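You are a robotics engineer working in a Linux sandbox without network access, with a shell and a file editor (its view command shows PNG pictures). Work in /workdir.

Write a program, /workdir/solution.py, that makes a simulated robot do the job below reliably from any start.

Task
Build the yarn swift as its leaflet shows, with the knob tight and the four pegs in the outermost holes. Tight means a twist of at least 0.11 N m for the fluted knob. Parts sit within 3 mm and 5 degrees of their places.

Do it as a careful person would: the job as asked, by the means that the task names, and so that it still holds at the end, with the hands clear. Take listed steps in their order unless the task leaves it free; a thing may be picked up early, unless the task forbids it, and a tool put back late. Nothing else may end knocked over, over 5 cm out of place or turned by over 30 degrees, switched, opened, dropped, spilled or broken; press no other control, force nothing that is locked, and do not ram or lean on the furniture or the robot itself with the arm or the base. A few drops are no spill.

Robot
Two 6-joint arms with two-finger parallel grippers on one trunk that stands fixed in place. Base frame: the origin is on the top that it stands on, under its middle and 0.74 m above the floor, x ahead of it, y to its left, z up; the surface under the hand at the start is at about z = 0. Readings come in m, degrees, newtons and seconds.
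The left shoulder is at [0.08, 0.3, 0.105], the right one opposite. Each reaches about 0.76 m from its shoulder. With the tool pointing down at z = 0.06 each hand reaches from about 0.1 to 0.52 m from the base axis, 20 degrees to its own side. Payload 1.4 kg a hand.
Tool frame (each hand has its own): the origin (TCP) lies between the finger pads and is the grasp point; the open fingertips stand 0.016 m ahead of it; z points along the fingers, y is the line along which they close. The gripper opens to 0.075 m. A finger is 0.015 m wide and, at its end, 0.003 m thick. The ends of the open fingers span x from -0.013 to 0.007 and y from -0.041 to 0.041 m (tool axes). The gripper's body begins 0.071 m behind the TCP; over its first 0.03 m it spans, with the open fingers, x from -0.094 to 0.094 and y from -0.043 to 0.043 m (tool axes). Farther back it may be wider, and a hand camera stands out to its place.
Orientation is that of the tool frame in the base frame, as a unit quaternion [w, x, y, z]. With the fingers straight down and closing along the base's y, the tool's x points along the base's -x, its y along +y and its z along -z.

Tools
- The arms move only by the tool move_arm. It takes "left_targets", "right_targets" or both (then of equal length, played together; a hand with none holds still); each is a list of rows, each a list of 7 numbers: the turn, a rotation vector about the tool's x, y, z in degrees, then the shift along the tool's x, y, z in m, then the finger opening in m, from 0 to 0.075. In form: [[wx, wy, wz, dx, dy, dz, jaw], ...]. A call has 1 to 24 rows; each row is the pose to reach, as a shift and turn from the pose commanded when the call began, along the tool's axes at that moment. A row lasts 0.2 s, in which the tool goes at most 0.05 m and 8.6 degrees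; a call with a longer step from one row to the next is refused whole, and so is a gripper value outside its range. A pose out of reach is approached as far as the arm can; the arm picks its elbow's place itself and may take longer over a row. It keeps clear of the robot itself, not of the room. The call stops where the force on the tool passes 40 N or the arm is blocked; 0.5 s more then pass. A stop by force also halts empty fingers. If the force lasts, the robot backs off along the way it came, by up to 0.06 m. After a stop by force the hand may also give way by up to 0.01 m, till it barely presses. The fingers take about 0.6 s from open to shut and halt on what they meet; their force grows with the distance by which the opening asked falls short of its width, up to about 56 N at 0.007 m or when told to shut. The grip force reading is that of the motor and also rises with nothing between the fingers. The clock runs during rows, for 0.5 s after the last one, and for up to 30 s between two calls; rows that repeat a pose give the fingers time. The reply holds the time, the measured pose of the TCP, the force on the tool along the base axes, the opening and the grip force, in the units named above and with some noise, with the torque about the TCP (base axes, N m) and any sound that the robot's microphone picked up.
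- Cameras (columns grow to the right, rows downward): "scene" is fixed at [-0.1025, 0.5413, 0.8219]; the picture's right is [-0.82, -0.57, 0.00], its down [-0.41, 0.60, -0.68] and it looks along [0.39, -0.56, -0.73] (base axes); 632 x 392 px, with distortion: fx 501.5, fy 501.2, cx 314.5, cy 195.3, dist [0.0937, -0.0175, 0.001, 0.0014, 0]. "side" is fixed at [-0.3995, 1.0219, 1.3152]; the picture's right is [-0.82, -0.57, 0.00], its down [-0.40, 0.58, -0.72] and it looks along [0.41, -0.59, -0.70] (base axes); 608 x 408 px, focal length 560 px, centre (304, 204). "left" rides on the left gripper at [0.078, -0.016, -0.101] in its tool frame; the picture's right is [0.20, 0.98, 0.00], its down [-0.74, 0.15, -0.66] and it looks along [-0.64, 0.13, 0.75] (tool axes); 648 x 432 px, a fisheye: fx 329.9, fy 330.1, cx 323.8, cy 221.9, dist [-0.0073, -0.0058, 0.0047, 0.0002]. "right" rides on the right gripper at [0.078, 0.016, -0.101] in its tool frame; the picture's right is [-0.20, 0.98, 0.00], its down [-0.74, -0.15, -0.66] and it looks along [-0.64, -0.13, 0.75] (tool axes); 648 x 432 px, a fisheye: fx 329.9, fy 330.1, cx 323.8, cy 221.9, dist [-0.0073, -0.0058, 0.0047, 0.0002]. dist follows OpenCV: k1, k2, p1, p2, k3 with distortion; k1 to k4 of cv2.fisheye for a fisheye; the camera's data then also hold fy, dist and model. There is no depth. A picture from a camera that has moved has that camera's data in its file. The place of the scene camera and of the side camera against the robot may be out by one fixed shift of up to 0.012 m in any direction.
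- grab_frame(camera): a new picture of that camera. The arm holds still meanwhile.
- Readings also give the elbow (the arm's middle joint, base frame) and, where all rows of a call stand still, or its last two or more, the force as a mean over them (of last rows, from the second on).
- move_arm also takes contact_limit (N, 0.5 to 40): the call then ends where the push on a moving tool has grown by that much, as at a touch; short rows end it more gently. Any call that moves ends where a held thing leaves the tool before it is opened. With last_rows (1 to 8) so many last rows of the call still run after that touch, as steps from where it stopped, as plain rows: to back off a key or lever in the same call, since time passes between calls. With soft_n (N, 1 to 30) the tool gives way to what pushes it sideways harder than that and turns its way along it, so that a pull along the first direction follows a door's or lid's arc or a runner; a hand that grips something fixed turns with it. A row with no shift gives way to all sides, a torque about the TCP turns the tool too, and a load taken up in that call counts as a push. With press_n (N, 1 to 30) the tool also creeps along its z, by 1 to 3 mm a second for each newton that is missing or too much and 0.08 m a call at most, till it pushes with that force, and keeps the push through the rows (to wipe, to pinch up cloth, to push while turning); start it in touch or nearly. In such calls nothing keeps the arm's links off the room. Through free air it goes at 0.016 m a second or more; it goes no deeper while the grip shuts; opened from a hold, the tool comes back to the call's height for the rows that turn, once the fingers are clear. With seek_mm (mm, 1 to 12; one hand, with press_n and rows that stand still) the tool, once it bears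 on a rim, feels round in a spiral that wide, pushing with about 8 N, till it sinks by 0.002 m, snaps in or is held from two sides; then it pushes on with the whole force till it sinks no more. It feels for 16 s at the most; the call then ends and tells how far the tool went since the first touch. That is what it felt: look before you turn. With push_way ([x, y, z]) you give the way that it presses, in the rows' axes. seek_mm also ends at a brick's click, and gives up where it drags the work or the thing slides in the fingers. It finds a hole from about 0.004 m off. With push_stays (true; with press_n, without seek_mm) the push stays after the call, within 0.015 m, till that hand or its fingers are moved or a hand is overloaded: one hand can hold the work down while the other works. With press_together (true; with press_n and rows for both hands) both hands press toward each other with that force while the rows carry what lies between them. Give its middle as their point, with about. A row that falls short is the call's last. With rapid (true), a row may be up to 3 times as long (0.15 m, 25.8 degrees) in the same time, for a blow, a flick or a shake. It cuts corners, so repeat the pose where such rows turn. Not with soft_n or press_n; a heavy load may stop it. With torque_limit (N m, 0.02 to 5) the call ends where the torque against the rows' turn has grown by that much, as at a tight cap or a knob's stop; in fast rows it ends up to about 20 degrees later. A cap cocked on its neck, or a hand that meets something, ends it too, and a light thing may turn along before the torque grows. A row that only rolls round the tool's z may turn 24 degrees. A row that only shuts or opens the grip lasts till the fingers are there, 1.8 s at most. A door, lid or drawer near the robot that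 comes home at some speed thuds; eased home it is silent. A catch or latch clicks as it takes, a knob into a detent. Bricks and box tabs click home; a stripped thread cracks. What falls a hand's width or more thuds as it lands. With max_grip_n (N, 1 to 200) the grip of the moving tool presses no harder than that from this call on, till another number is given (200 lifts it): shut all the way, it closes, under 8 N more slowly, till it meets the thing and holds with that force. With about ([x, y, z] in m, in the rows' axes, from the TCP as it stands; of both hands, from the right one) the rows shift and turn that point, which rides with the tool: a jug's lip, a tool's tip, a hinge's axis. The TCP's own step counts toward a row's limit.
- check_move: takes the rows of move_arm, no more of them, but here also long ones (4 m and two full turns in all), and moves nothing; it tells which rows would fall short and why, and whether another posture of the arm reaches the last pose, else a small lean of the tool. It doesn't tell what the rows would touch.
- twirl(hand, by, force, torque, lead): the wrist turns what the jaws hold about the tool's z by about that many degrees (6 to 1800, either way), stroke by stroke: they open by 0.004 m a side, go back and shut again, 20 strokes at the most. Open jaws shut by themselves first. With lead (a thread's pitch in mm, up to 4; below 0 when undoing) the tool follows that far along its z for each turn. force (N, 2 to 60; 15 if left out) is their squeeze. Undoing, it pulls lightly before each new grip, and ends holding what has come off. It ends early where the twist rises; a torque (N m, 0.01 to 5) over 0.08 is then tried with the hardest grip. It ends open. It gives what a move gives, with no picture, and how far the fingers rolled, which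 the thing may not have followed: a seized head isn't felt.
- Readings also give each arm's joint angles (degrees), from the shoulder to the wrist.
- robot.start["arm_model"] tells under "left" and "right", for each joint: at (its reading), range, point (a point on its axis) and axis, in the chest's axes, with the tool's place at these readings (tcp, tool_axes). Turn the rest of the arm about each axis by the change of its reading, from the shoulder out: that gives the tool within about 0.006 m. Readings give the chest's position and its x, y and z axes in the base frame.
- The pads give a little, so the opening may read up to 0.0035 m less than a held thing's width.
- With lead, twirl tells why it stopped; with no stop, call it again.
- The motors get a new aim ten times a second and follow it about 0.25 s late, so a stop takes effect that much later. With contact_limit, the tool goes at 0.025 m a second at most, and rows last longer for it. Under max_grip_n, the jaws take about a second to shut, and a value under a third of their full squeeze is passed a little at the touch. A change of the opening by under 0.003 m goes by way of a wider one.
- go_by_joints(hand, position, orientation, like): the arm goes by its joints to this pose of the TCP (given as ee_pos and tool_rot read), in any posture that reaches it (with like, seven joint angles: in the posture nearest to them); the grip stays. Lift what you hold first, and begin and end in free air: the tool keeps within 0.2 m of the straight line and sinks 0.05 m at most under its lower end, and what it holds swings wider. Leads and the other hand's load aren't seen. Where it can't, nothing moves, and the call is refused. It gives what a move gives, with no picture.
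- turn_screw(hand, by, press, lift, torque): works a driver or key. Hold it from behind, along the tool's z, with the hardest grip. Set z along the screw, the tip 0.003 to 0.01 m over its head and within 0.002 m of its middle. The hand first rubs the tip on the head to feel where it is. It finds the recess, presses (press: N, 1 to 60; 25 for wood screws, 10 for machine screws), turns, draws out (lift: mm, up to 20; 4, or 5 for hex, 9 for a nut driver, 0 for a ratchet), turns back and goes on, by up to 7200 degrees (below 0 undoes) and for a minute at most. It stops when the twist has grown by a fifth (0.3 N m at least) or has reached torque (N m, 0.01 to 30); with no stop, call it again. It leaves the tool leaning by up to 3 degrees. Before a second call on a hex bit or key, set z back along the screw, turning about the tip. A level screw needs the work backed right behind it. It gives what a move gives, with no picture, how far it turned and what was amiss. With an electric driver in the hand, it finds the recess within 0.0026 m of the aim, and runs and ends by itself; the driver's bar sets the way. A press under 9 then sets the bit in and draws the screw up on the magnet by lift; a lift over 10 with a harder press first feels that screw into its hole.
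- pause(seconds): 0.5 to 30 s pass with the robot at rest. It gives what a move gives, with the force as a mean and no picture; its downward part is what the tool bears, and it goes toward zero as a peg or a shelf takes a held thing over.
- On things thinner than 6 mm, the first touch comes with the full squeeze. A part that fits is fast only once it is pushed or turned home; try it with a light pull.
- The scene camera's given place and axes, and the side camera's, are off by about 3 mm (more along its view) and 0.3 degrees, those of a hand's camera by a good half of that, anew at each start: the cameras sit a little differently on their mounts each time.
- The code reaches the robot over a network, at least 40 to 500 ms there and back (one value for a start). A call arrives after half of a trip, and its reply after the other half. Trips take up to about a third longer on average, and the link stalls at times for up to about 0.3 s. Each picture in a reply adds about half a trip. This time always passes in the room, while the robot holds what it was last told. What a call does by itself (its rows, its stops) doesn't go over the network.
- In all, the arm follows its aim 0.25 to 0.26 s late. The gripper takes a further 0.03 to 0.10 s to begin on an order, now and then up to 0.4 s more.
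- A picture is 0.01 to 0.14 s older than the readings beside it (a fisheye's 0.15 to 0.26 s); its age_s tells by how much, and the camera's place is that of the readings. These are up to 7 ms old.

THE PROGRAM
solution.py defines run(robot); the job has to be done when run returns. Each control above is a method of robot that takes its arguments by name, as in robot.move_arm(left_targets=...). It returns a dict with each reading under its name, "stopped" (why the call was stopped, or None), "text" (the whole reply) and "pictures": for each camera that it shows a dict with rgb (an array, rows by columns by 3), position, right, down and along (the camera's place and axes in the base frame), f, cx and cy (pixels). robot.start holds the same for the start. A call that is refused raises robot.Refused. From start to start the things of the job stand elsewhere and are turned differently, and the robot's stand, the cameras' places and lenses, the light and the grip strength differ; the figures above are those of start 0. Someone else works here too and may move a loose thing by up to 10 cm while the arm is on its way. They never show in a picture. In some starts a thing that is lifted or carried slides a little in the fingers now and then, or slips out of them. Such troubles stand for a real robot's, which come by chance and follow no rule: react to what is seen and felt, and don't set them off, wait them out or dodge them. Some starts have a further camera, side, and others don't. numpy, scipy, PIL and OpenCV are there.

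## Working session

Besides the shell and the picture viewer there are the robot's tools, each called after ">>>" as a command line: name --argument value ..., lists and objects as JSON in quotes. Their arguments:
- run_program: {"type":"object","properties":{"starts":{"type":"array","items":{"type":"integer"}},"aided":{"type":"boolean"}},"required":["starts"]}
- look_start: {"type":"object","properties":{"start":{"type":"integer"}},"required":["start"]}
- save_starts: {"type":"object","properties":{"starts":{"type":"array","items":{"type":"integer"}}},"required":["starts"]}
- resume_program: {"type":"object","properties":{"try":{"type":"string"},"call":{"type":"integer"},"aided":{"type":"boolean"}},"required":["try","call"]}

Start 0 reads:
time_s: 0.0
left_ee_pos: [0.398, 0.2972, 0.1058]
left_tool_rot: [-0.009, 0.0, 1.0, -0.002]
left_wrist_force: [0.0, 0.6, 0.7]
left_wrist_torque: [0.0, -0.03, -0.01]
left_gripper_width: 0.0749
left_grip_force: 0.1
left_joint angles: [0.3, 25.6, 0.0, 77.7, 77.7, 89.8, 0.3]
left_elbow: [0.194, 0.2989, 0.3429]
right_ee_pos: [0.3977, -0.2963, 0.1187]
right_tool_rot: [-0.016, -0.002, 1.0, 0.003]
right_wrist_force: [-0.4, 0.2, -0.5]
right_wrist_torque: [0.0, 0.0, 0.0]
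right_gripper_width: 0.0749
right_grip_force: 0.0
right_joint angles: [0.4, 26.4, 0.0, 73.7, 81.7, 89.6, 0.2]
right_elbow: [0.1981, -0.2991, 0.3409]
chest position: [-0.0, 0.0001, 0.105]
chest axes: [[1.0, 0.0, 0.0], [0.0, 1.0, 0.0], [0.0, 0.0, 1.0]]
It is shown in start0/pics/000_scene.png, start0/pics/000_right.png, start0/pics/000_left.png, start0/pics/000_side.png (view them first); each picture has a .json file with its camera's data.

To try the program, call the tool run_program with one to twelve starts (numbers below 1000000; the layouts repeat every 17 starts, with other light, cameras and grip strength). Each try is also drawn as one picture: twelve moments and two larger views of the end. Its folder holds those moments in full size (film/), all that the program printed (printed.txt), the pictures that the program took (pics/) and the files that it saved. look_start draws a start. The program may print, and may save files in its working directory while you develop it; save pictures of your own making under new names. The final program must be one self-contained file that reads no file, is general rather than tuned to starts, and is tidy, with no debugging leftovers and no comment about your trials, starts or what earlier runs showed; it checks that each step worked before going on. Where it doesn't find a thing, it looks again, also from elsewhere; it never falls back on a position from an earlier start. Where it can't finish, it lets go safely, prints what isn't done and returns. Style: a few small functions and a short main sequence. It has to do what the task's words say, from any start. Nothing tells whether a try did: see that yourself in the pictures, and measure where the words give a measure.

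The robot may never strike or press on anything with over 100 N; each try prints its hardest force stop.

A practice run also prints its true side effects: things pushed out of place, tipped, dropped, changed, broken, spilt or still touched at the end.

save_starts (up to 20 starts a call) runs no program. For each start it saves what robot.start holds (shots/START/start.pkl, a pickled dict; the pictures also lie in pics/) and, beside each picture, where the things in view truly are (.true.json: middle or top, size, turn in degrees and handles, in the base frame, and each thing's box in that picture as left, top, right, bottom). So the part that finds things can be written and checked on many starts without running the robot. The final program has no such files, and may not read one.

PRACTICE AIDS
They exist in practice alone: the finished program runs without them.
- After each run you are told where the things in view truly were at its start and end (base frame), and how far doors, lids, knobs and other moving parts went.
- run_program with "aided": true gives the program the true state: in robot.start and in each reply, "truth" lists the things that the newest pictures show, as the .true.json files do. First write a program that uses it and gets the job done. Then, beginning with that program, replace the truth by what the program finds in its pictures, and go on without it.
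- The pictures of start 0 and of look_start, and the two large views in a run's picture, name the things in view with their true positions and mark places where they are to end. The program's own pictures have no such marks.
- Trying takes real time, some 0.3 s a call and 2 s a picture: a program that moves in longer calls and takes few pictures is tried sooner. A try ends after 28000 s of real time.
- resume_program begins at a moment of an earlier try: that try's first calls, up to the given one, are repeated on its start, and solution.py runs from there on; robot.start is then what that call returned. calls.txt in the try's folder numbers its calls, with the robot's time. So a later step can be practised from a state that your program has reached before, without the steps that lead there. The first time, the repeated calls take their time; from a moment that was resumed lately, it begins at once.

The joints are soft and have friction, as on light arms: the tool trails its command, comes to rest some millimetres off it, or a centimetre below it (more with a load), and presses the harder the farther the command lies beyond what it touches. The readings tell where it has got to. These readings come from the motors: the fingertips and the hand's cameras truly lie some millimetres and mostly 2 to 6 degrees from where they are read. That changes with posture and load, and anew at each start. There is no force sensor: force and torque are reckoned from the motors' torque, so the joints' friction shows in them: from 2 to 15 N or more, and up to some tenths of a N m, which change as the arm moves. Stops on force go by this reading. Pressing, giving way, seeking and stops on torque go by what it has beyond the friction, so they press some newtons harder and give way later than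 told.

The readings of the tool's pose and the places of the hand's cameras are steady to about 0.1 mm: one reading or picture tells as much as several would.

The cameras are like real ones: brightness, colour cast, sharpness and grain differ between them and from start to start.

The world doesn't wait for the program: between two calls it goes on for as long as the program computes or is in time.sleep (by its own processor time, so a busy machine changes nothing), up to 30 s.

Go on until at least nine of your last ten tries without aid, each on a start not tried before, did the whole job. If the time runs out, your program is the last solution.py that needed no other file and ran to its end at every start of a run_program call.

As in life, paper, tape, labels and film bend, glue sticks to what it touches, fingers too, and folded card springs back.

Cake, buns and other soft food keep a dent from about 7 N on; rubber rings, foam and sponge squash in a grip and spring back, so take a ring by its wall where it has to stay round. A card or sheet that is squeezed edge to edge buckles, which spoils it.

```bash
cd /workdir; ls -laR . | head -50; for f in start0/pics/*.json; do echo $f; cat $f; echo; done; nproc; free -g; python3 -c "import cv2, scipy, numpy, PIL; print(cv2.__version__, scipy.__version__, numpy.__version__, PIL.__version__)"; python3 --version; pip list 2>/dev/null
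```

```text
.:
total 16
drwxr-xr-x  4 agent agent 4096 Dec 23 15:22 .
drwxr-xr-x 22 root  root  4096 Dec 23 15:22 ..
drwxr-xr-x  2 agent agent 4096 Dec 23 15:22 pics
drwxr-xr-x  3 agent agent 4096 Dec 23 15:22 start0

./pics:
total 8
drwxr-xr-x 2 agent agent 4096 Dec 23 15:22 .
drwxr-xr-x 4 agent agent 4096 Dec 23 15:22 ..

./start0:
total 12
drwxr-xr-x 3 agent agent 4096 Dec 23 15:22 .
drwxr-xr-x 4 agent agent 4096 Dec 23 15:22 ..
drwxr-xr-x 2 agent agent 4096 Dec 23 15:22 pics

./start0/pics:
total 1492
drwxr-xr-x 2 agent agent   4096 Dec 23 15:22 .
drwxr-xr-x 3 agent agent   4096 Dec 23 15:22 ..
-rw-r--r-- 1 agent agent    272 Jan  1  1970 000_left.json
-rw-r--r-- 1 agent agent 394901 Jan  1  1970 000_left.png
-rw-r--r-- 1 agent agent    274 Jan  1  1970 000_right.json
-rw-r--r-- 1 agent agent 323422 Jan  1  1970 000_right.png
-rw-r--r-- 1 agent agent    277 Jan  1  1970 000_scene.json
-rw-r--r-- 1 agent agent 377603 Jan  1  1970 000_scene.png
-rw-r--r-- 1 agent agent    199 Jan  1  1970 000_side.json
-rw-r--r-- 1 agent agent 398290 Jan  1  1970 000_side.png
start0/pics/000_left.json
{"position": [0.3227, 0.2819, 0.2083], "right": [-0.204, 0.979, 0.0014], "down": [0.7501, 0.1553, 0.6429], "along": [0.6291, 0.1322, -0.766], "f": 329.9, "cx": 323.8, "cy": 221.9, "fy": 330.1, "dist": [-0.0073, -0.0058, 0.0047, 0.0002], "model": "fisheye", "age_s": 0.224}
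start0/pics/000_right.json
{"position": [0.3238, -0.2817, 0.2219], "right": [0.1993, 0.98, 0.0009], "down": [0.7592, -0.155, 0.6322], "along": [0.6196, -0.1253, -0.7748], "f": 329.9, "cx": 323.8, "cy": 221.9, "fy": 330.1, "dist": [-0.0073, -0.0058, 0.0047, 0.0002], "model": "fisheye", "age_s": 0.214}
start0/pics/000_scene.json
{"position": [-0.1025, 0.5413, 0.8219], "right": [-0.8249, -0.5653, 0.0], "down": [-0.4135, 0.6033, -0.6819], "along": [0.3855, -0.5625, -0.7314], "f": 501.5, "cx": 314.5, "cy": 195.3, "fy": 501.2, "dist": [0.0937, -0.0175, 0.001, 0.0014, 0], "model": "radial", "age_s": 0.022}
start0/pics/000_side.json
{"position": [-0.3995, 1.0219, 1.3152], "right": [-0.824, -0.5666, 0.0], "down": [-0.3958, 0.5756, -0.7155], "along": [0.4054, -0.5896, -0.6986], "f": 560.5, "cx": 304.0, "cy": 204.0, "age_s": 0.046}
2
               total        used        free      shared  buff/cache   available
Mem:               3           0           3           0           0           3
Swap:              0           0           0
4.12.0 1.16.1 2.3.5 12.3.0
Python 3.13.15
```

View /workdir/start0/pics/000_scene.png

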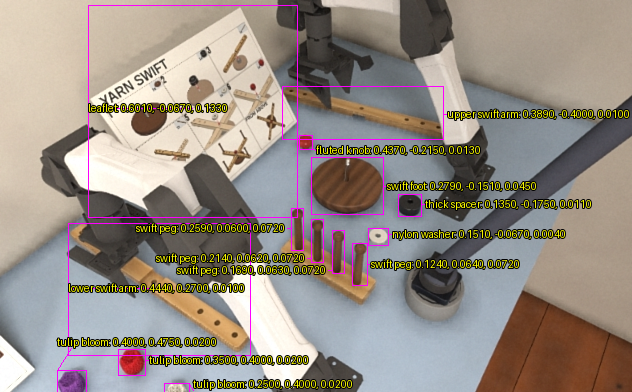

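View /workdir/start0/pics/000_right.png

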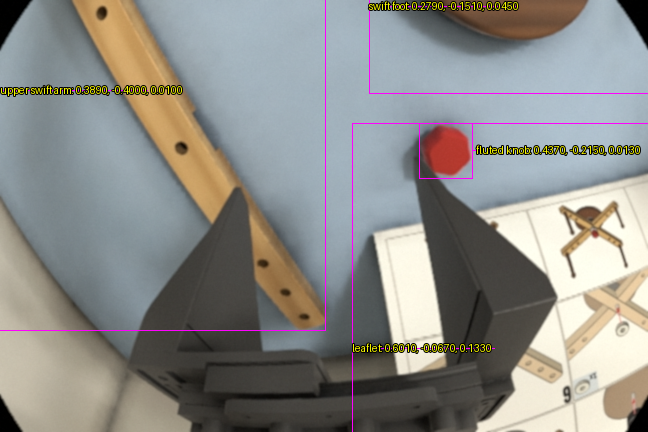

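View /workdir/start0/pics/000_left.png

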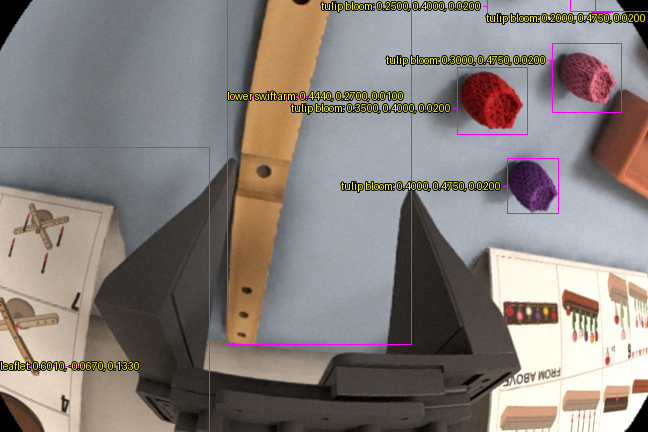

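View /workdir/start0/pics/000_side.png

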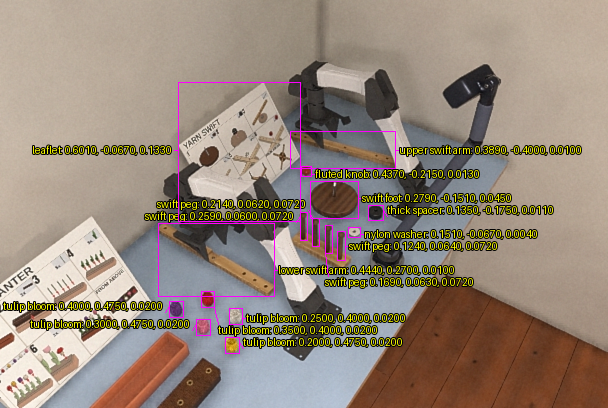

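>>> save_starts --starts '[0,1,2,3,4,5,6,7,8,9,10,11,12,13,14,15,16]'

```text
shots/0: start.pkl, pics/000_scene.true.json, pics/000_right.true.json, pics/000_left.true.json, pics/000_side.true.json
shots/1: start.pkl, pics/000_scene.true.json, pics/000_right.true.json, pics/000_left.true.json, pics/000_side.true.json
shots/2: start.pkl, pics/000_scene.true.json, pics/000_right.true.json, pics/000_left.true.json, pics/000_side.true.json
shots/3: start.pkl, pics/000_scene.true.json, pics/000_right.true.json, pics/000_left.true.json, pics/000_side.true.json
shots/4: start.pkl, pics/000_scene.true.json, pics/000_right.true.json, pics/000_left.true.json, pics/000_side.true.json
shots/5: start.pkl, pics/000_scene.true.json, pics/000_right.true.json, pics/000_left.true.json, pics/000_side.true.json
shots/6: start.pkl, pics/000_scene.true.json, pics/000_right.true.json, pics/000_left.true.json, pics/000_side.true.json
shots/7: start.pkl, pics/000_scene.true.json, pics/000_right.true.json, pics/000_left.true.json, pics/000_side.true.json
shots/8: start.pkl, pics/000_scene.true.json, pics/000_right.true.json, pics/000_left.true.json, pics/000_side.true.json
shots/9: start.pkl, pics/000_scene.true.json, pics/000_right.true.json, pics/000_left.true.json, pics/000_side.true.json
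shots/10: start.pkl, pics/000_scene.true.json, pics/000_right.true.json, pics/000_left.true.json, pics/000_side.true.json
shots/11: start.pkl, pics/000_scene.true.json, pics/000_right.true.json, pics/000_left.true.json, pics/000_side.true.json
shots/12: start.pkl, pics/000_scene.true.json, pics/000_right.true.json, pics/000_left.true.json, pics/000_side.true.json
shots/13: start.pkl, pics/000_scene.true.json, pics/000_right.true.json, pics/000_left.true.json, pics/000_side.true.json
shots/14: start.pkl, pics/000_scene.true.json, pics/000_right.true.json, pics/000_left.true.json, pics/000_side.true.json
shots/15: start.pkl, pics/000_scene.true.json, pics/000_right.true.json, pics/000_left.true.json, pics/000_side.true.json
shots/16: start.pkl, pics/000_scene.true.json, pics/000_right.true.json, pics/000_left.true.json, pics/000_side.true.json
```

```bash
cd /workdir; ls shots/0 shots/0/pics; cat shots/0/pics/000_scene.true.json; echo; python3 -c "
import pickle
d=pickle.load(open('shots/0/start.pkl','rb'))
for k,v in d.items():
    if k=='pictures':
        for c,p in v.items(): print(c,{a:(b if a!='rgb' else b.shape) for a,b in p.items()})
    else: print(k,v)
"
```

```text
shots/0:
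pics
start.pkl

shots/0/pics:
000_left.json
000_left.png
000_left.true.json
000_right.json
000_right.png
000_right.true.json
000_scene.json
000_scene.png
000_scene.true.json
000_side.json
000_side.png
000_side.true.json
{"time_s": 0.0, "things": [{"name": "swift foot", "centre": [0.279, -0.151, 0.045], "size": [0.16, 0.16, 0.09], "yaw": 93.0, "tilt": 0, "foot_top_z": [0.0, 0.09], "box": [311, 157, 383, 214]}, {"name": "thick spacer", "centre": [0.135, -0.175, 0.011], "size": [0.048, 0.048, 0.022], "yaw": -39.0, "tilt": 0, "foot_top_z": [0.0, 0.022], "box": [398, 194, 421, 216]}, {"name": "nylon washer", "centre": [0.151, -0.067, 0.004], "size": [0.038, 0.038, 0.008], "yaw": 127.0, "tilt": 0, "foot_top_z": [0.0, 0.008], "box": [368, 228, 388, 245]}, {"name": "lower swift arm", "centre": [0.444, 0.27, 0.01], "size": [0.44, 0.034, 0.02], "yaw": 180.0, "tilt": 0, "foot_top_z": [0.0, 0.02], "box": [68, 223, 250, 355]}, {"name": "upper swift arm", "centre": [0.389, -0.4, 0.01], "size": [0.44, 0.034, 0.02], "yaw": -168.0, "tilt": 0, "foot_top_z": [0.0, 0.02], "box": [282, 86, 443, 139]}, {"name": "swift peg", "centre": [0.124, 0.064, 0.072], "size": [0.021, 0.021, 0.125], "yaw": -92.0, "tilt": 0, "foot_top_z": [0.009, 0.134], "box": [352, 243, 367, 285]}, {"name": "swift peg", "centre": [0.169, 0.063, 0.072], "size": [0.021, 0.021, 0.125], "yaw": -92.0, "tilt": 0, "foot_top_z": [0.009, 0.134], "box": [332, 230, 344, 273]}, {"name": "swift peg", "centre": [0.214, 0.062, 0.072], "size": [0.021, 0.021, 0.125], "yaw": -92.0, "tilt": 0, "foot_top_z": [0.009, 0.134], "box": [311, 219, 323, 262]}, {"name": "swift peg", "centre": [0.259, 0.06, 0.072], "size": [0.021, 0.021, 0.125], "yaw": -92.0, "tilt": 0, "foot_top_z": [0.009, 0.134], "box": [291, 208, 303, 250]}, {"name": "fluted knob",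 "centre": [0.437, -0.215, 0.013], "size": [0.036, 0.036, 0.026], "yaw": -81.0, "tilt": 0, "foot_top_z": [0.0, 0.026], "box": [299, 135, 312, 149]}, {"name": "tulip bloom", "centre": [0.35, 0.4, 0.02], "size": [0.034, 0.034, 0.04], "yaw": -90.0, "tilt": 0, "foot_top_z": [0.0, 0.04], "box": [118, 349, 145, 375]}, {"name": "tulip bloom", "centre": [0.4, 0.475, 0.02], "size": [0.034, 0.034, 0.04], "yaw": -90.0, "tilt": 0, "foot_top_z": [0.0, 0.04], "box": [57, 370, 86, 397]}, {"name": "tulip bloom", "centre": [0.25, 0.4, 0.02], "size": [0.034, 0.034, 0.04], "yaw": -90.0, "tilt": 0, "foot_top_z": [0.0, 0.04], "box": [164, 383, 189, 394]}, {"name": "tulip bloom", "centre": [0.3, 0.475, 0.02], "size": [0.034, 0.034, 0.04], "yaw": -90.0, "tilt": 0, "foot_top_z": [0.0, 0.04]}, {"name": "tulip bloom", "centre": [0.2, 0.475, 0.02], "size": [0.034, 0.034, 0.04], "yaw": -90.0, "tilt": 0, "foot_top_z": [0.0, 0.04]}, {"name": "leaflet", "centre": [0.601, -0.067, 0.133], "size": [0.42, 0.193, 0.265], "yaw": -90.0, "tilt": 0, "foot_top_z": [0.0, 0.265], "box": [88, 5, 297, 217]}]}
stopped None
text time_s: 0.0
left_ee_pos: [0.398, 0.2972, 0.1058]
left_tool_rot: [-0.009, 0.0, 1.0, -0.002]
left_wrist_force: [0.0, 0.6, 0.7]
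left_wrist_torque: [0.0, -0.03, -0.01]
left_gripper_width: 0.0749
left_grip_force: 0.1
left_joint angles: [0.3, 25.6, 0.0, 77.7, 77.7, 89.8, 0.3]
left_elbow: [0.194, 0.2989, 0.3429]
right_ee_pos: [0.3977, -0.2963, 0.1187]
right_tool_rot: [-0.016, -0.002, 1.0, 0.003]
right_wrist_force: [-0.4, 0.2, -0.5]
right_wrist_torque: [0.0, 0.0, 0.0]
right_gripper_width: 0.0749
right_grip_force: 0.0
right_joint angles: [0.4, 26.4, 0.0, 73.7, 81.7, 89.6, 0.2]
right_elbow: [0.1981, -0.2991, 0.3409]
chest position: [-0.0, 0.0001, 0.105]
chest axes: [[1.0, 0.0, 0.0], [0.0, 1.0, 0.0], [0.0, 0.0, 1.0]]
time_s 0.0
left_ee_pos [0.398, 0.2972, 0.1058]
left_tool_rot [-0.009, 0.0, 1.0, -0.002]
left_wrist_force [0.0, 0.6, 0.7]
left_wrist_torque [0.0, -0.03, -0.01]
left_gripper_width 0.0749
left_grip_force 0.1
left_joint angles [0.3, 25.6, 0.0, 77.7, 77.7, 89.8, 0.3]
left_elbow [0.194, 0.2989, 0.3429]
right_ee_pos [0.3977, -0.2963, 0.1187]
right_tool_rot [-0.016, -0.002, 1.0, 0.003]
right_wrist_force [-0.4, 0.2, -0.5]
right_wrist_torque [0.0, 0.0, 0.0]
right_gripper_width 0.0749
right_grip_force 0.0
right_joint angles [0.4, 26.4, 0.0, 73.7, 81.7, 89.6, 0.2]
right_elbow [0.1981, -0.2991, 0.3409]
chest position [-0.0, 0.0001, 0.105]
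chest axes [[1.0, 0.0, 0.0], [0.0, 1.0, 0.0], [0.0, 0.0, 1.0]]
scene {'position': array([-0.1025,  0.5413,  0.8219]), 'right': array([-0.8249, -0.5653,  0.    ]), 'down': array([-0.4135,  0.6033, -0.6819]), 'along': array([ 0.3855, -0.5625, -0.7314]), 'f': 501.5, 'cx': 314.5, 'cy': 195.3, 'fy': 501.2, 'dist': array([ 0.0937, -0.0175,  0.001 ,  0.0014,  0.    ]), 'model': 'radial', 'age_s': 0.022, 'rgb': (392, 632, 3)}
right {'position': array([ 0.3238, -0.2817,  0.2219]), 'right': array([1.993e-01, 9.800e-01, 9.000e-04]), 'down': array([ 0.7592, -0.155 ,  0.6322]), 'along': array([ 0.6196, -0.1253, -0.7748]), 'f': 329.9, 'cx': 323.8, 'cy': 221.9, 'fy': 330.1, 'dist': array([-0.0073, -0.0058,  0.0047,  0.0002]), 'model': 'fisheye', 'age_s': 0.214, 'rgb': (432, 648, 3)}
left {'position': array([0.3227, 0.2819, 0.2083]), 'right': array([-0.204 ,  0.979 ,  0.0014]), 'down': array([0.7501, 0.1553, 0.6429]), 'along': array([ 0.6291,  0.1322, -0.766 ]), 'f': 329.9, 'cx': 323.8, 'cy': 221.9, 'fy': 330.1, 'dist': array([-0.0073, -0.0058,  0.0047,  0.0002]), 'model': 'fisheye', 'age_s': 0.224, 'rgb': (432, 648, 3)}
side {'position': array([-0.3995,  1.0219,  1.3152]), 'right': array([-0.824 , -0.5666,  0.    ]), 'down': array([-0.3958,  0.5756, -0.7155]), 'along': array([ 0.4054, -0.5896, -0.6986]), 'f': 560.5, 'cx': 304.0, 'cy': 204.0, 'age_s': 0.046, 'rgb': (408, 608, 3)}
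arm_model {'left': {'at': [0.34, 25.59, 0.0, 77.69, 77.74, 89.79, 0.34], 'range': [[-148.0, 173.0], [-88.0, 118.0], [0.0, 0.0], [2.0, 175.0], [-88.0, 88.0], [2.0, 178.0], [-118.0, 118.0]], 'point': [[0.06, 0.3, -0.0409], [0.08, 0.2999, 0.0], [0.08, 0.2999, 0.0], [0.194, 0.2992, 0.2381], [0.4463, 0.2977, 0.2403], [0.4844, 0.2975, 0.1656], [0.4443, 0.2976, 0.131]], 'axis': [[0.0, 0.0, -1.0], [0.0059, 1.0, 0.0], [0.0, 0.0, 0.0], [0.0059, 1.0, 0.0], [0.0059, 1.0, 0.0], [0.9998, -0.0059, -0.0178], [0.0178, 0.0036, 0.9998]], 'slides': [False, False, False, False, False, False, False], 'tcp': [0.398, 0.2971, 0.0008], 'tool_axes': [[-0.9998, 0.0, 0.0178], [-0.0001, 1.0, -0.0036], [-0.0178, -0.0036, -0.9998]]}, 'right': {'at': [0.4, 26.45, 0.0, 73.65, 81.66, 89.64, 0.24], 'range': [[-148.0, 173.0], [-88.0, 118.0], [0.0, 0.0], [2.0, 175.0], [-88.0, 88.0], [2.0, 178.0], [-118.0, 118.0]], 'point': [[0.06, -0.3, -0.0409], [0.08, -0.2998, 0.0], [0.08, -0.2998, 0.0], [0.1976, -0.299, 0.2364], [0.4493, -0.2973, 0.2525], [0.4865, -0.297, 0.1773], [0.4459, -0.2971, 0.1433]], 'axis': [[0.0, 0.0, 1.0], [-0.007, 1.0, 0.0], [0.0, 0.0, 0.0], [-0.007, 1.0, 0.0], [-0.007, 1.0, 0.0], [-0.9995, -0.007, 0.0307], [-0.0307, 0.006, -0.9995]], 'slides': [False, False, False, False, False, False, False], 'tcp': [0.3979, -0.2964, 0.0137], 'tool_axes': [[-0.9995, -0.0028, 0.0307], [-0.0026, 1.0, 0.0061], [-0.0307, 0.006, -0.9995]]}}
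```

```bash
cd /workdir; python3 -c "
import pickle,json,glob
import numpy as np
for s in range(17):
    d=pickle.load(open(f'shots/{s}/start.pkl','rb'))
    print('== start',s,{c:(p['rgb'].shape[:2],p.get('model'),p['f']) for c,p in d['pictures'].items()}, d['pictures']['scene']['position'], d['chest position'], d['left_ee_pos'], d['right_ee_pos'], d['arm_model']['left']['point'][1])
    seen={}
    for f in glob.glob(f'shots/{s}/pics/*.true.json'):
        for t in json.load(open(f))['things']:
            seen[(t['name'],tuple(t['centre']))]=t
    for k in sorted(seen):
        t=seen[k]
        if 'tulip' in t['name']: continue
        print('   ',t['name'],t['centre'],t['size'],t['yaw'],t['tilt'],[x for x in t if x not in ('name','centre','size','yaw','tilt','foot_top_z','box')])
"
python3 -c "
from PIL import Image
for n,rng in (('a',range(0,6)),('b',range(6,12)),('c',range(12,17))):
    im=Image.new('RGB',(1400,1350))
    for i,s in enumerate(rng):
        p=Image.open(f'/workdir/shots/{s}/pics/000_scene.png')
        im.paste(p,((i%2)*700,(i//2)*450))
    im.save(f'/workdir/pics/sc_{n}.png')
"
```

```text
== start 0 {'scene': ((392, 632), 'radial', 501.5), 'right': ((432, 648), 'fisheye', 329.9), 'left': ((432, 648), 'fisheye', 329.9), 'side': ((408, 608), None, 560.5)} [-0.1025  0.5413  0.8219] [-0.0, 0.0001, 0.105] [0.398, 0.2972, 0.1058] [0.3977, -0.2963, 0.1187] [0.08, 0.2999, 0.0]
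    fluted knob [0.437, -0.215, 0.013] [0.036, 0.036, 0.026] -81.0 0 []
    leaflet [0.601, -0.067, 0.133] [0.42, 0.193, 0.265] -90.0 0 []
    lower swift arm [0.444, 0.27, 0.01] [0.44, 0.034, 0.02] 180.0 0 []
    nylon washer [0.151, -0.067, 0.004] [0.038, 0.038, 0.008] 127.0 0 []
    swift foot [0.279, -0.151, 0.045] [0.16, 0.16, 0.09] 93.0 0 []
    swift peg [0.124, 0.064, 0.072] [0.021, 0.021, 0.125] -92.0 0 []
    swift peg [0.169, 0.063, 0.072] [0.021, 0.021, 0.125] -92.0 0 []
    swift peg [0.214, 0.062, 0.072] [0.021, 0.021, 0.125] -92.0 0 []
    swift peg [0.259, 0.06, 0.072] [0.021, 0.021, 0.125] -92.0 0 []
    thick spacer [0.135, -0.175, 0.011] [0.048, 0.048, 0.022] -39.0 0 []
    upper swift arm [0.389, -0.4, 0.01] [0.44, 0.034, 0.02] -168.0 0 []
== start 1 {'scene': ((392, 632), 'radial', 489.6), 'right': ((432, 648), 'fisheye', 329.9), 'left': ((432, 648), 'fisheye', 329.9), 'side': ((408, 608), None, 560.5)} [0.5898 0.3808 0.9209] [-0.0001, 0.0001, 0.1047] [0.3971, 0.2966, 0.1128] [0.398, -0.2969, 0.1199] [0.08, 0.2998, 0.0]
    clay planter [0.37, 0.45, 0.023] [0.309, 0.077, 0.046] -90.0 0 []
    fluted knob [0.279, -0.343, 0.013] [0.036, 0.036, 0.026] 45.0 0 []
    lower swift arm [0.308, -0.024, 0.01] [0.44, 0.034, 0.02] 2.0 0 []
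    nylon washer [0.29, -0.471, 0.004] [0.038, 0.038, 0.008] -108.0 0 []
    swift foot [0.409, -0.296, 0.045] [0.16, 0.16, 0.09] -7.0 0 []
    swift peg [0.182, -0.151, 0.072] [0.021, 0.021, 0.125] -89.0 0 []
    swift peg [0.227, -0.15, 0.072] [0.021, 0.021, 0.125] -89.0 0 []
    swift peg [0.272, -0.15, 0.072] [0.021, 0.021, 0.125] -89.0 0 []
    swift peg [0.317, -0.149, 0.072] [0.021, 0.021, 0.125] -89.0 0 []
    thick spacer [0.169, -0.431, 0.011] [0.048, 0.048, 0.022] 58.0 0 []
    upper swift arm [0.227, -0.532, 0.01] [0.44, 0.034, 0.02] 179.0 0 []
== start 2 {'scene': ((392, 632), 'radial', 464.4), 'right': ((432, 648), 'fisheye', 329.9), 'left': ((432, 648), 'fisheye', 329.9), 'side': ((408, 608), None, 560.5)} [0.0238 0.076  1.0395] [-0.0, -0.0001, 0.1049] [0.3965, 0.2973, 0.1163] [0.3982, -0.297, 0.1203] [0.08, 0.2999, 0.0]
    fluted knob [0.26, 0.022, 0.013] [0.036, 0.036, 0.026] 84.0 0 []
    lower swift arm [0.364, 0.295, 0.01] [0.44, 0.034, 0.02] -3.0 0 []
    nylon washer [0.325, -0.215, 0.004] [0.038, 0.038, 0.008] 68.0 0 []
    peg block [0.313, 0.151, 0.012] [0.05, 0.19, 0.024] -104.0 0 []
    swift foot [0.408, -0.046, 0.045] [0.16, 0.16, 0.09] -117.0 0 []
    swift peg [0.247, 0.167, 0.072] [0.021, 0.021, 0.125] -104.0 0 []
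    swift peg [0.291, 0.156, 0.072] [0.021, 0.021, 0.125] -104.0 0 []
    swift peg [0.334, 0.145, 0.072] [0.021, 0.021, 0.125] -104.0 0 []
    swift peg [0.378, 0.134, 0.072] [0.021, 0.021, 0.125] -104.0 0 []
    thick spacer [0.399, -0.2, 0.011] [0.048, 0.048, 0.022] -107.0 0 []
    upper swift arm [0.375, -0.319, 0.01] [0.44, 0.034, 0.02] 173.0 0 []
== start 3 {'scene': ((392, 632), 'radial', 468.0), 'right': ((432, 648), 'fisheye', 329.9), 'left': ((432, 648), 'fisheye', 329.9), 'side': ((408, 608), None, 560.5)} [-0.1261 -0.3542  0.8951] [-0.0001, -0.0001, 0.105] [0.3988, 0.2967, 0.1183] [0.3974, -0.2972, 0.121] [0.08, 0.2998, 0.0]
    fluted knob [0.497, 0.27, 0.013] [0.036, 0.036, 0.026] -127.0 0 []
    leaflet [0.644, 0.08, 0.133] [0.42, 0.193, 0.265] -90.0 0 []
    lower swift arm [0.5, 0.386, 0.01] [0.44, 0.034, 0.02] -167.0 0 []
    nylon washer [0.156, 0.152, 0.004] [0.038, 0.038, 0.008] -91.0 0 []
    peg block [0.301, 0.177, 0.012] [0.05, 0.19, 0.024] -76.0 0 []
    swift foot [0.346, 0.014, 0.045] [0.16, 0.16, 0.09] 105.0 0 []
    swift peg [0.235, 0.161, 0.072] [0.021, 0.021, 0.125] -76.0 0 []
    swift peg [0.279, 0.172, 0.072] [0.021, 0.021, 0.125] -76.0 0 []
    swift peg [0.323, 0.183, 0.072] [0.021, 0.021, 0.125] -76.0 0 []
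    swift peg [0.366, 0.193, 0.072] [0.021, 0.021, 0.125] -76.0 0 []
    thick spacer [0.164, -0.011, 0.011] [0.048, 0.048, 0.022] 8.0 0 []
    upper swift arm [0.356, -0.223, 0.01] [0.44, 0.034, 0.02] -2.0 0 []
== start 4 {'scene': ((392, 632), 'radial', 428.5), 'right': ((432, 648), 'fisheye', 329.9), 'left': ((432, 648), 'fisheye', 329.9), 'side': ((408, 608), None, 444.3)} [0.1168 0.7665 0.8575] [-0.0, 0.0, 0.1048] [0.1883, 0.6262, 0.1129] [0.3978, -0.2969, 0.1214] [0.0694, 0.3177, 0.0]
    fluted knob [0.431, -0.207, 0.013] [0.036, 0.036, 0.026] 115.0 0 []
    lower swift arm [0.484, 0.338, 0.01] [0.44, 0.034, 0.02] 94.0 0 []
    nylon washer [0.329, 0.05, 0.004] [0.038, 0.038, 0.008] -93.0 0 []
    peg block [0.333, 0.388, 0.012] [0.05, 0.19, 0.024] -95.0 0 []
    swift foot [0.297, 0.186, 0.045] [0.16, 0.16, 0.09] -17.0 0 []
    swift peg [0.266, 0.394, 0.072] [0.021, 0.021, 0.125] -95.0 0 []
    swift peg [0.311, 0.39, 0.072] [0.021, 0.021, 0.125] -95.0 0 []
    swift peg [0.356, 0.386, 0.072] [0.021, 0.021, 0.125] -95.0 0 []
    swift peg [0.401, 0.382, 0.072] [0.021, 0.021, 0.125] -95.0 0 []
    thick spacer [0.194, 0.029, 0.011] [0.048, 0.048, 0.022] 165.0 0 []
    upper swift arm [0.28, -0.103, 0.01] [0.44, 0.034, 0.02] 4.0 0 []
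== start 5 {'scene': ((392, 632), 'radial', 416.2), 'right': ((432, 648), 'fisheye', 329.9), 'left': ((432, 648), 'fisheye', 329.9), 'side': ((408, 608), None, 560.5)} [-0.2098  0.0528  0.887 ] [-0.0001, -0.0, 0.1051] [0.3047, 0.2978, 0.1802] [0.3965, -0.2967, 0.1319] [0.08, 0.2998, 0.0]
    fluted knob [0.365, -0.225, 0.013] [0.036, 0.036, 0.026] 35.0 0 []
    leaflet [0.492, 0.157, 0.133] [0.42, 0.193, 0.265] -38.0 0 []
    lower swift arm [0.139, 0.237, 0.01] [0.44, 0.034, 0.02] 45.0 0 []
    nylon washer [0.483, -0.123, 0.004] [0.038, 0.038, 0.008] 105.0 0 []
    peg block [0.178, 0.119, 0.012] [0.05, 0.19, 0.024] -36.0 0 []
    swift foot [0.261, -0.03, 0.045] [0.16, 0.16, 0.09] -18.0 0 []
    swift peg [0.138, 0.065, 0.072] [0.021, 0.021, 0.125] -36.0 0 []
    swift peg [0.165, 0.101, 0.072] [0.021, 0.021, 0.125] -36.0 0 []
    swift peg [0.192, 0.137, 0.072] [0.021, 0.021, 0.125] -36.0 0 []
    swift peg [0.218, 0.173, 0.072] [0.021, 0.021, 0.125] -36.0 0 []
    thick spacer [0.415, -0.093, 0.011] [0.048, 0.048, 0.022] 52.0 0 []
    upper swift arm [0.488, -0.244, 0.01] [0.44, 0.034, 0.02] 51.0 0 []
== start 6 {'scene': ((392, 632), 'radial', 225.1), 'right': ((432, 648), 'fisheye', 329.9), 'left': ((432, 648), 'fisheye', 329.9), 'side': ((408, 608), None, 527.3)} [-0.0933  0.0267  0.6174] [-0.0001, 0.0002, 0.1049] [0.3988, 0.2976, 0.12] [0.3963, -0.2972, 0.1227] [0.08, 0.2999, 0.0]
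    fluted knob [0.18, -0.063, 0.013] [0.036, 0.036, 0.026] -167.0 0 []
    leaflet [0.643, 0.057, 0.133] [0.42, 0.193, 0.265] -90.0 0 []
    lower swift arm [0.384, 0.338, 0.01] [0.44, 0.034, 0.02] -178.0 0 []
    nylon washer [0.4, -0.23, 0.004] [0.038, 0.038, 0.008] 154.0 0 []
    peg block [0.43, 0.197, 0.012] [0.05, 0.19, 0.024] -88.0 0 []
    swift foot [0.4, 0.031, 0.045] [0.16, 0.16, 0.09] 44.0 0 []
    swift peg [0.363, 0.195, 0.072] [0.021, 0.021, 0.125] -88.0 0 []
    swift peg [0.407, 0.197, 0.072] [0.021, 0.021, 0.125] -88.0 0 []
    swift peg [0.452, 0.198, 0.072] [0.021, 0.021, 0.125] -88.0 0 []
    swift peg [0.497, 0.2, 0.072] [0.021, 0.021, 0.125] -88.0 0 []
    thick spacer [0.232, 0.11, 0.011] [0.048, 0.048, 0.022] -73.0 0 []
    upper swift arm [0.25, -0.137, 0.01] [0.44, 0.034, 0.02] 4.0 0 []
== start 7 {'scene': ((392, 632), 'radial', 251.7), 'right': ((432, 648), 'fisheye', 329.9), 'left': ((432, 648), 'fisheye', 329.9), 'side': ((408, 608), None, 560.5)} [-0.0799  0.0059  0.6264] [-0.0001, 0.0001, 0.105] [0.3971, 0.297, 0.104] [0.3977, -0.2972, 0.1204] [0.08, 0.2999, 0.0]
    fluted knob [0.346, -0.355, 0.013] [0.036, 0.036, 0.026] -147.0 0 []
    lower swift arm [0.408, 0.359, 0.01] [0.44, 0.034, 0.02] 4.0 0 []
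    nylon washer [0.362, -0.205, 0.004] [0.038, 0.038, 0.008] 21.0 0 []
    peg block [0.323, 0.171, 0.012] [0.05, 0.19, 0.024] -93.0 0 []
    swift foot [0.265, -0.014, 0.045] [0.16, 0.16, 0.09] -67.0 0 []
    swift peg [0.255, 0.175, 0.072] [0.021, 0.021, 0.125] -93.0 0 []
    swift peg [0.3, 0.172, 0.072] [0.021, 0.021, 0.125] -93.0 0 []
    swift peg [0.345, 0.17, 0.072] [0.021, 0.021, 0.125] -93.0 0 []
    swift peg [0.39, 0.167, 0.072] [0.021, 0.021, 0.125] -93.0 0 []
    thick spacer [0.278, -0.169, 0.011] [0.048, 0.048, 0.022] -12.0 0 []
    upper swift arm [0.459, -0.185, 0.01] [0.44, 0.034, 0.02] -88.0 0 []
== start 8 {'scene': ((392, 632), 'radial', 515.2), 'right': ((432, 648), 'fisheye', 329.9), 'left': ((432, 648), 'fisheye', 329.9), 'side': ((408, 608), None, 560.5)} [-0.2171  0.5901  0.7601] [0.0002, -0.0, 0.1051] [0.3981, 0.297, 0.1129] [0.3978, -0.297, 0.1195] [0.08, 0.2998, 0.0]
    fluted knob [0.312, -0.283, 0.013] [0.036, 0.036, 0.026] -67.0 0 []
    leaflet [0.595, -0.122, 0.133] [0.42, 0.193, 0.265] -90.0 0 []
    lower swift arm [0.333, 0.189, 0.01] [0.44, 0.034, 0.02] 8.0 0 []
    nylon washer [0.113, -0.172, 0.004] [0.038, 0.038, 0.008] 112.0 0 []
    swift foot [0.324, -0.116, 0.045] [0.16, 0.16, 0.09] 5.0 0 []
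    swift peg [0.281, 0.06, 0.072] [0.021, 0.021, 0.125] -98.0 0 []
    swift peg [0.326, 0.054, 0.072] [0.021, 0.021, 0.125] -98.0 0 []
    swift peg [0.37, 0.048, 0.072] [0.021, 0.021, 0.125] -98.0 0 []
    swift peg [0.415, 0.041, 0.072] [0.021, 0.021, 0.125] -98.0 0 []
    thick spacer [0.192, -0.181, 0.011] [0.048, 0.048, 0.022] -3.0 0 []
    upper swift arm [0.391, -0.39, 0.01] [0.44, 0.034, 0.02] 4.0 0 []
== start 9 {'scene': ((392, 632), 'radial', 366.8), 'right': ((432, 648), 'fisheye', 329.9), 'left': ((432, 648), 'fisheye', 329.9), 'side': ((408, 608), None, 435.8)} [-0.1343 -0.3085  0.8205] [-0.0, -0.0001, 0.105] [0.2097, 0.6154, 0.1135] [0.3975, -0.2972, 0.1198] [0.0705, 0.317, 0.0]
    fluted knob [0.222, 0.267, 0.013] [0.036, 0.036, 0.026] -161.0 0 []
    lower swift arm [0.45, 0.531, 0.01] [0.44, 0.034, 0.02] 12.0 0 []
    nylon washer [0.316, 0.022, 0.004] [0.038, 0.038, 0.008] 84.0 0 []
    peg block [0.399, 0.361, 0.012] [0.05, 0.19, 0.024] -99.0 0 []
    swift foot [0.384, 0.199, 0.045] [0.16, 0.16, 0.09] -97.0 0 []
    swift peg [0.332, 0.372, 0.072] [0.021, 0.021, 0.125] -99.0 0 []
    swift peg [0.376, 0.365, 0.072] [0.021, 0.021, 0.125] -99.0 0 []
    swift peg [0.421, 0.358, 0.072] [0.021, 0.021, 0.125] -99.0 0 []
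    swift peg [0.465, 0.351, 0.072] [0.021, 0.021, 0.125] -99.0 0 []
    thick spacer [0.165, 0.17, 0.011] [0.048, 0.048, 0.022] -151.0 0 []
    upper swift arm [0.256, -0.139, 0.01] [0.44, 0.034, 0.02] -18.0 0 []
== start 10 {'scene': ((392, 632), 'radial', 515.2), 'right': ((432, 648), 'fisheye', 329.9), 'left': ((432, 648), 'fisheye', 329.9), 'side': ((408, 608), None, 525.3)} [-0.6822  1.5219  1.3989] [0.0001, -0.0001, 0.1053] [0.3989, 0.2972, 0.1192] [0.3974, -0.2969, 0.1214] [0.08, 0.2999, 0.0]
    fluted knob [0.403, -0.2, 0.013] [0.036, 0.036, 0.026] 136.0 0 []
    lower swift arm [0.366, 0.294, 0.01] [0.44, 0.034, 0.02] -8.0 0 []
    nylon washer [0.24, 0.002, 0.004] [0.038, 0.038, 0.008] -131.0 0 []
    peg block [0.374, 0.153, 0.012] [0.05, 0.19, 0.024] -90.0 0 []
    swift foot [0.405, 0.001, 0.045] [0.16, 0.16, 0.09] -12.0 0 []
    swift peg [0.306, 0.154, 0.072] [0.021, 0.021, 0.125] -90.0 0 []
    swift peg [0.351, 0.153, 0.072] [0.021, 0.021, 0.125] -90.0 0 []
    swift peg [0.396, 0.153, 0.072] [0.021, 0.021, 0.125] -90.0 0 []
    swift peg [0.441, 0.153, 0.072] [0.021, 0.021, 0.125] -90.0 0 []
    thick spacer [0.324, -0.194, 0.011] [0.048, 0.048, 0.022] -100.0 0 []
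    upper swift arm [0.414, -0.366, 0.01] [0.44, 0.034, 0.02] 0.0 0 []
== start 11 {'scene': ((392, 632), 'radial', 515.2), 'right': ((432, 648), 'fisheye', 329.9), 'left': ((432, 648), 'fisheye', 329.9), 'side': ((408, 608), None, 560.5)} [-0.1099  1.175   1.2483] [0.0, 0.0, 0.1049] [0.3972, 0.2972, 0.1134] [0.3985, -0.2969, 0.1202] [0.08, 0.2998, 0.0]
    fluted knob [0.504, -0.158, 0.013] [0.036, 0.036, 0.026] -52.0 0 []
    lower swift arm [0.417, 0.286, 0.01] [0.44, 0.034, 0.02] 4.0 0 []
    nylon washer [0.206, -0.134, 0.004] [0.038, 0.038, 0.008] 72.0 0 []
    peg block [0.386, 0.149, 0.012] [0.05, 0.19, 0.024] -82.0 0 []
    swift foot [0.227, 0.0, 0.045] [0.16, 0.16, 0.09] 176.0 0 []
    swift peg [0.319, 0.139, 0.072] [0.021, 0.021, 0.125] -82.0 0 []
    swift peg [0.363, 0.145, 0.072] [0.021, 0.021, 0.125] -82.0 0 []
    swift peg [0.408, 0.152, 0.072] [0.021, 0.021, 0.125] -82.0 0 []
    swift peg [0.452, 0.159, 0.072] [0.021, 0.021, 0.125] -82.0 0 []
    thick spacer [0.194, -0.211, 0.011] [0.048, 0.048, 0.022] 31.0 0 []
    upper swift arm [0.414, -0.219, 0.01] [0.44, 0.034, 0.02] -96.0 0 []
== start 12 {'scene': ((392, 632), 'radial', 515.2), 'right': ((432, 648), 'fisheye', 329.9), 'left': ((432, 648), 'fisheye', 329.9), 'side': ((408, 608), None, 510.4)} [-0.0252  1.1122  1.3586] [0.0001, -0.0, 0.105] [0.3993, 0.2989, 0.117] [0.3981, -0.297, 0.1194] [0.08, 0.2999, 0.0]
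    fluted knob [0.139, -0.079, 0.013] [0.036, 0.036, 0.026] -32.0 0 []
    lower swift arm [0.405, 0.302, 0.01] [0.44, 0.034, 0.02] -20.0 0 []
    nylon washer [0.434, -0.135, 0.004] [0.038, 0.038, 0.008] 9.0 0 []
    peg block [0.386, 0.149, 0.012] [0.05, 0.19, 0.024] -95.0 0 []
    swift foot [0.36, 0.008, 0.045] [0.16, 0.16, 0.09] -95.0 0 []
    swift peg [0.319, 0.155, 0.072] [0.021, 0.021, 0.125] -95.0 0 []
    swift peg [0.364, 0.151, 0.072] [0.021, 0.021, 0.125] -95.0 0 []
    swift peg [0.409, 0.147, 0.072] [0.021, 0.021, 0.125] -95.0 0 []
    swift peg [0.454, 0.143, 0.072] [0.021, 0.021, 0.125] -95.0 0 []
    thick spacer [0.157, -0.224, 0.011] [0.048, 0.048, 0.022] -46.0 0 []
    upper swift arm [0.35, -0.375, 0.01] [0.44, 0.034, 0.02] 58.0 0 []
== start 13 {'scene': ((392, 632), 'radial', 515.2), 'right': ((432, 648), 'fisheye', 329.9), 'left': ((432, 648), 'fisheye', 329.9), 'side': ((408, 608), None, 560.5)} [0.3856 0.6253 0.8252] [-0.0001, 0.0001, 0.1051] [0.3974, 0.2967, 0.113] [0.3984, -0.2974, 0.1197] [0.08, 0.2998, 0.0]
    fluted knob [0.232, -0.324, 0.013] [0.036, 0.036, 0.026] -167.0 0 []
    leaflet [0.633, -0.217, 0.133] [0.42, 0.193, 0.265] -87.0 0 []
    lower swift arm [0.454, 0.117, 0.01] [0.44, 0.034, 0.02] 178.0 0 []
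    nylon washer [0.238, -0.149, 0.004] [0.038, 0.038, 0.008] -102.0 0 []
    swift foot [0.393, -0.25, 0.045] [0.16, 0.16, 0.09] 152.0 0 []
    swift peg [0.229, -0.028, 0.072] [0.021, 0.021, 0.125] -108.0 0 []
    swift peg [0.272, -0.042, 0.072] [0.021, 0.021, 0.125] -108.0 0 []
    swift peg [0.314, -0.056, 0.072] [0.021, 0.021, 0.125] -108.0 0 []
    swift peg [0.357, -0.07, 0.072] [0.021, 0.021, 0.125] -108.0 0 []
    thick spacer [0.213, -0.246, 0.011] [0.048, 0.048, 0.022] -175.0 0 []
    upper swift arm [0.24, -0.483, 0.01] [0.44, 0.034, 0.02] 0.0 0 []
== start 14 {'scene': ((392, 632), 'radial', 515.2), 'right': ((432, 648), 'fisheye', 329.9), 'left': ((432, 648), 'fisheye', 329.9), 'side': ((408, 608), None, 560.5)} [-0.2311  0.9093  0.9263] [0.0, 0.0001, 0.1049] [0.3974, 0.2973, 0.1134] [0.3975, -0.2969, 0.1204] [0.08, 0.2998, 0.0]
    fluted knob [0.332, -0.328, 0.013] [0.036, 0.036, 0.026] 163.0 0 []
    leaflet [0.603, -0.17, 0.133] [0.42, 0.193, 0.265] -90.0 0 []
    lower swift arm [0.357, 0.14, 0.01] [0.44, 0.034, 0.02] -1.0 0 []
    nylon washer [0.446, -0.333, 0.004] [0.038, 0.038, 0.008] -169.0 0 []
    swift foot [0.327, -0.169, 0.045] [0.16, 0.16, 0.09] -79.0 0 []
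    swift peg [0.119, 0.002, 0.072] [0.021, 0.021, 0.125] -100.0 0 []
    swift peg [0.163, -0.006, 0.072] [0.021, 0.021, 0.125] -100.0 0 []
    swift peg [0.207, -0.014, 0.072] [0.021, 0.021, 0.125] -100.0 0 []
    swift peg [0.251, -0.022, 0.072] [0.021, 0.021, 0.125] -100.0 0 []
    thick spacer [0.175, -0.193, 0.011] [0.048, 0.048, 0.022] 64.0 0 []
    upper swift arm [0.435, -0.492, 0.01] [0.44, 0.034, 0.02] -168.0 0 []
== start 15 {'scene': ((392, 632), 'radial', 444.7), 'right': ((432, 648), 'fisheye', 329.9), 'left': ((432, 648), 'fisheye', 329.9), 'side': ((408, 608), None, 444.1)} [0.5292 0.9108 0.6613] [0.0001, -0.0001, 0.1049] [0.196, 0.5264, 0.1156] [0.3976, -0.2968, 0.1199] [0.0725, 0.3156, 0.0]
    fluted knob [0.405, 0.091, 0.013] [0.036, 0.036, 0.026] -126.0 0 []
    lower swift arm [0.314, 0.492, 0.01] [0.44, 0.034, 0.02] -5.0 0 []
    nylon washer [0.283, -0.002, 0.004] [0.038, 0.038, 0.008] 9.0 0 []
    peg block [0.417, 0.282, 0.012] [0.05, 0.19, 0.024] -65.0 0 []
    swift foot [0.185, 0.145, 0.045] [0.16, 0.16, 0.09] 7.0 0 []
    swift peg [0.356, 0.253, 0.072] [0.021, 0.021, 0.125] -65.0 0 []
    swift peg [0.397, 0.273, 0.072] [0.021, 0.021, 0.125] -65.0 0 []
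    swift peg [0.437, 0.292, 0.072] [0.021, 0.021, 0.125] -65.0 0 []
    swift peg [0.478, 0.311, 0.072] [0.021, 0.021, 0.125] -65.0 0 []
    thick spacer [0.126, -0.016, 0.011] [0.048, 0.048, 0.022] -162.0 0 []
    upper swift arm [0.483, -0.152, 0.01] [0.44, 0.034, 0.02] -177.0 0 []
== start 16 {'scene': ((392, 632), 'radial', 515.2), 'right': ((432, 648), 'fisheye', 329.9), 'left': ((432, 648), 'fisheye', 329.9), 'side': ((408, 608), None, 560.5)} [-0.1349  0.4053  0.8481] [0.0001, 0.0, 0.1049] [0.3964, 0.297, 0.1149] [0.3977, -0.2968, 0.1218] [0.08, 0.2998, 0.0]
    fluted knob [0.245, -0.279, 0.013] [0.036, 0.036, 0.026] -6.0 0 []
    leaflet [0.516, -0.116, 0.133] [0.42, 0.193, 0.265] -90.0 0 []
    lower swift arm [0.377, 0.182, 0.01] [0.44, 0.034, 0.02] 178.0 0 []
    nylon washer [0.121, -0.2, 0.004] [0.038, 0.038, 0.008] 161.0 0 []
    peg block [0.253, 0.07, 0.012] [0.05, 0.19, 0.024] -101.0 0 []
    swift foot [0.291, -0.123, 0.045] [0.16, 0.16, 0.09] -119.0 0 []
    swift peg [0.186, 0.082, 0.072] [0.021, 0.021, 0.125] -101.0 0 []
    swift peg [0.231, 0.074, 0.072] [0.021, 0.021, 0.125] -101.0 0 []
    swift peg [0.275, 0.065, 0.072] [0.021, 0.021, 0.125] -101.0 0 []
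    swift peg [0.319, 0.057, 0.072] [0.021, 0.021, 0.125] -101.0 0 []
    thick spacer [0.345, -0.508, 0.011] [0.048, 0.048, 0.022] -61.0 0 []
    upper swift arm [0.32, -0.395, 0.01] [0.44, 0.034, 0.02] -1.0 0 []
```

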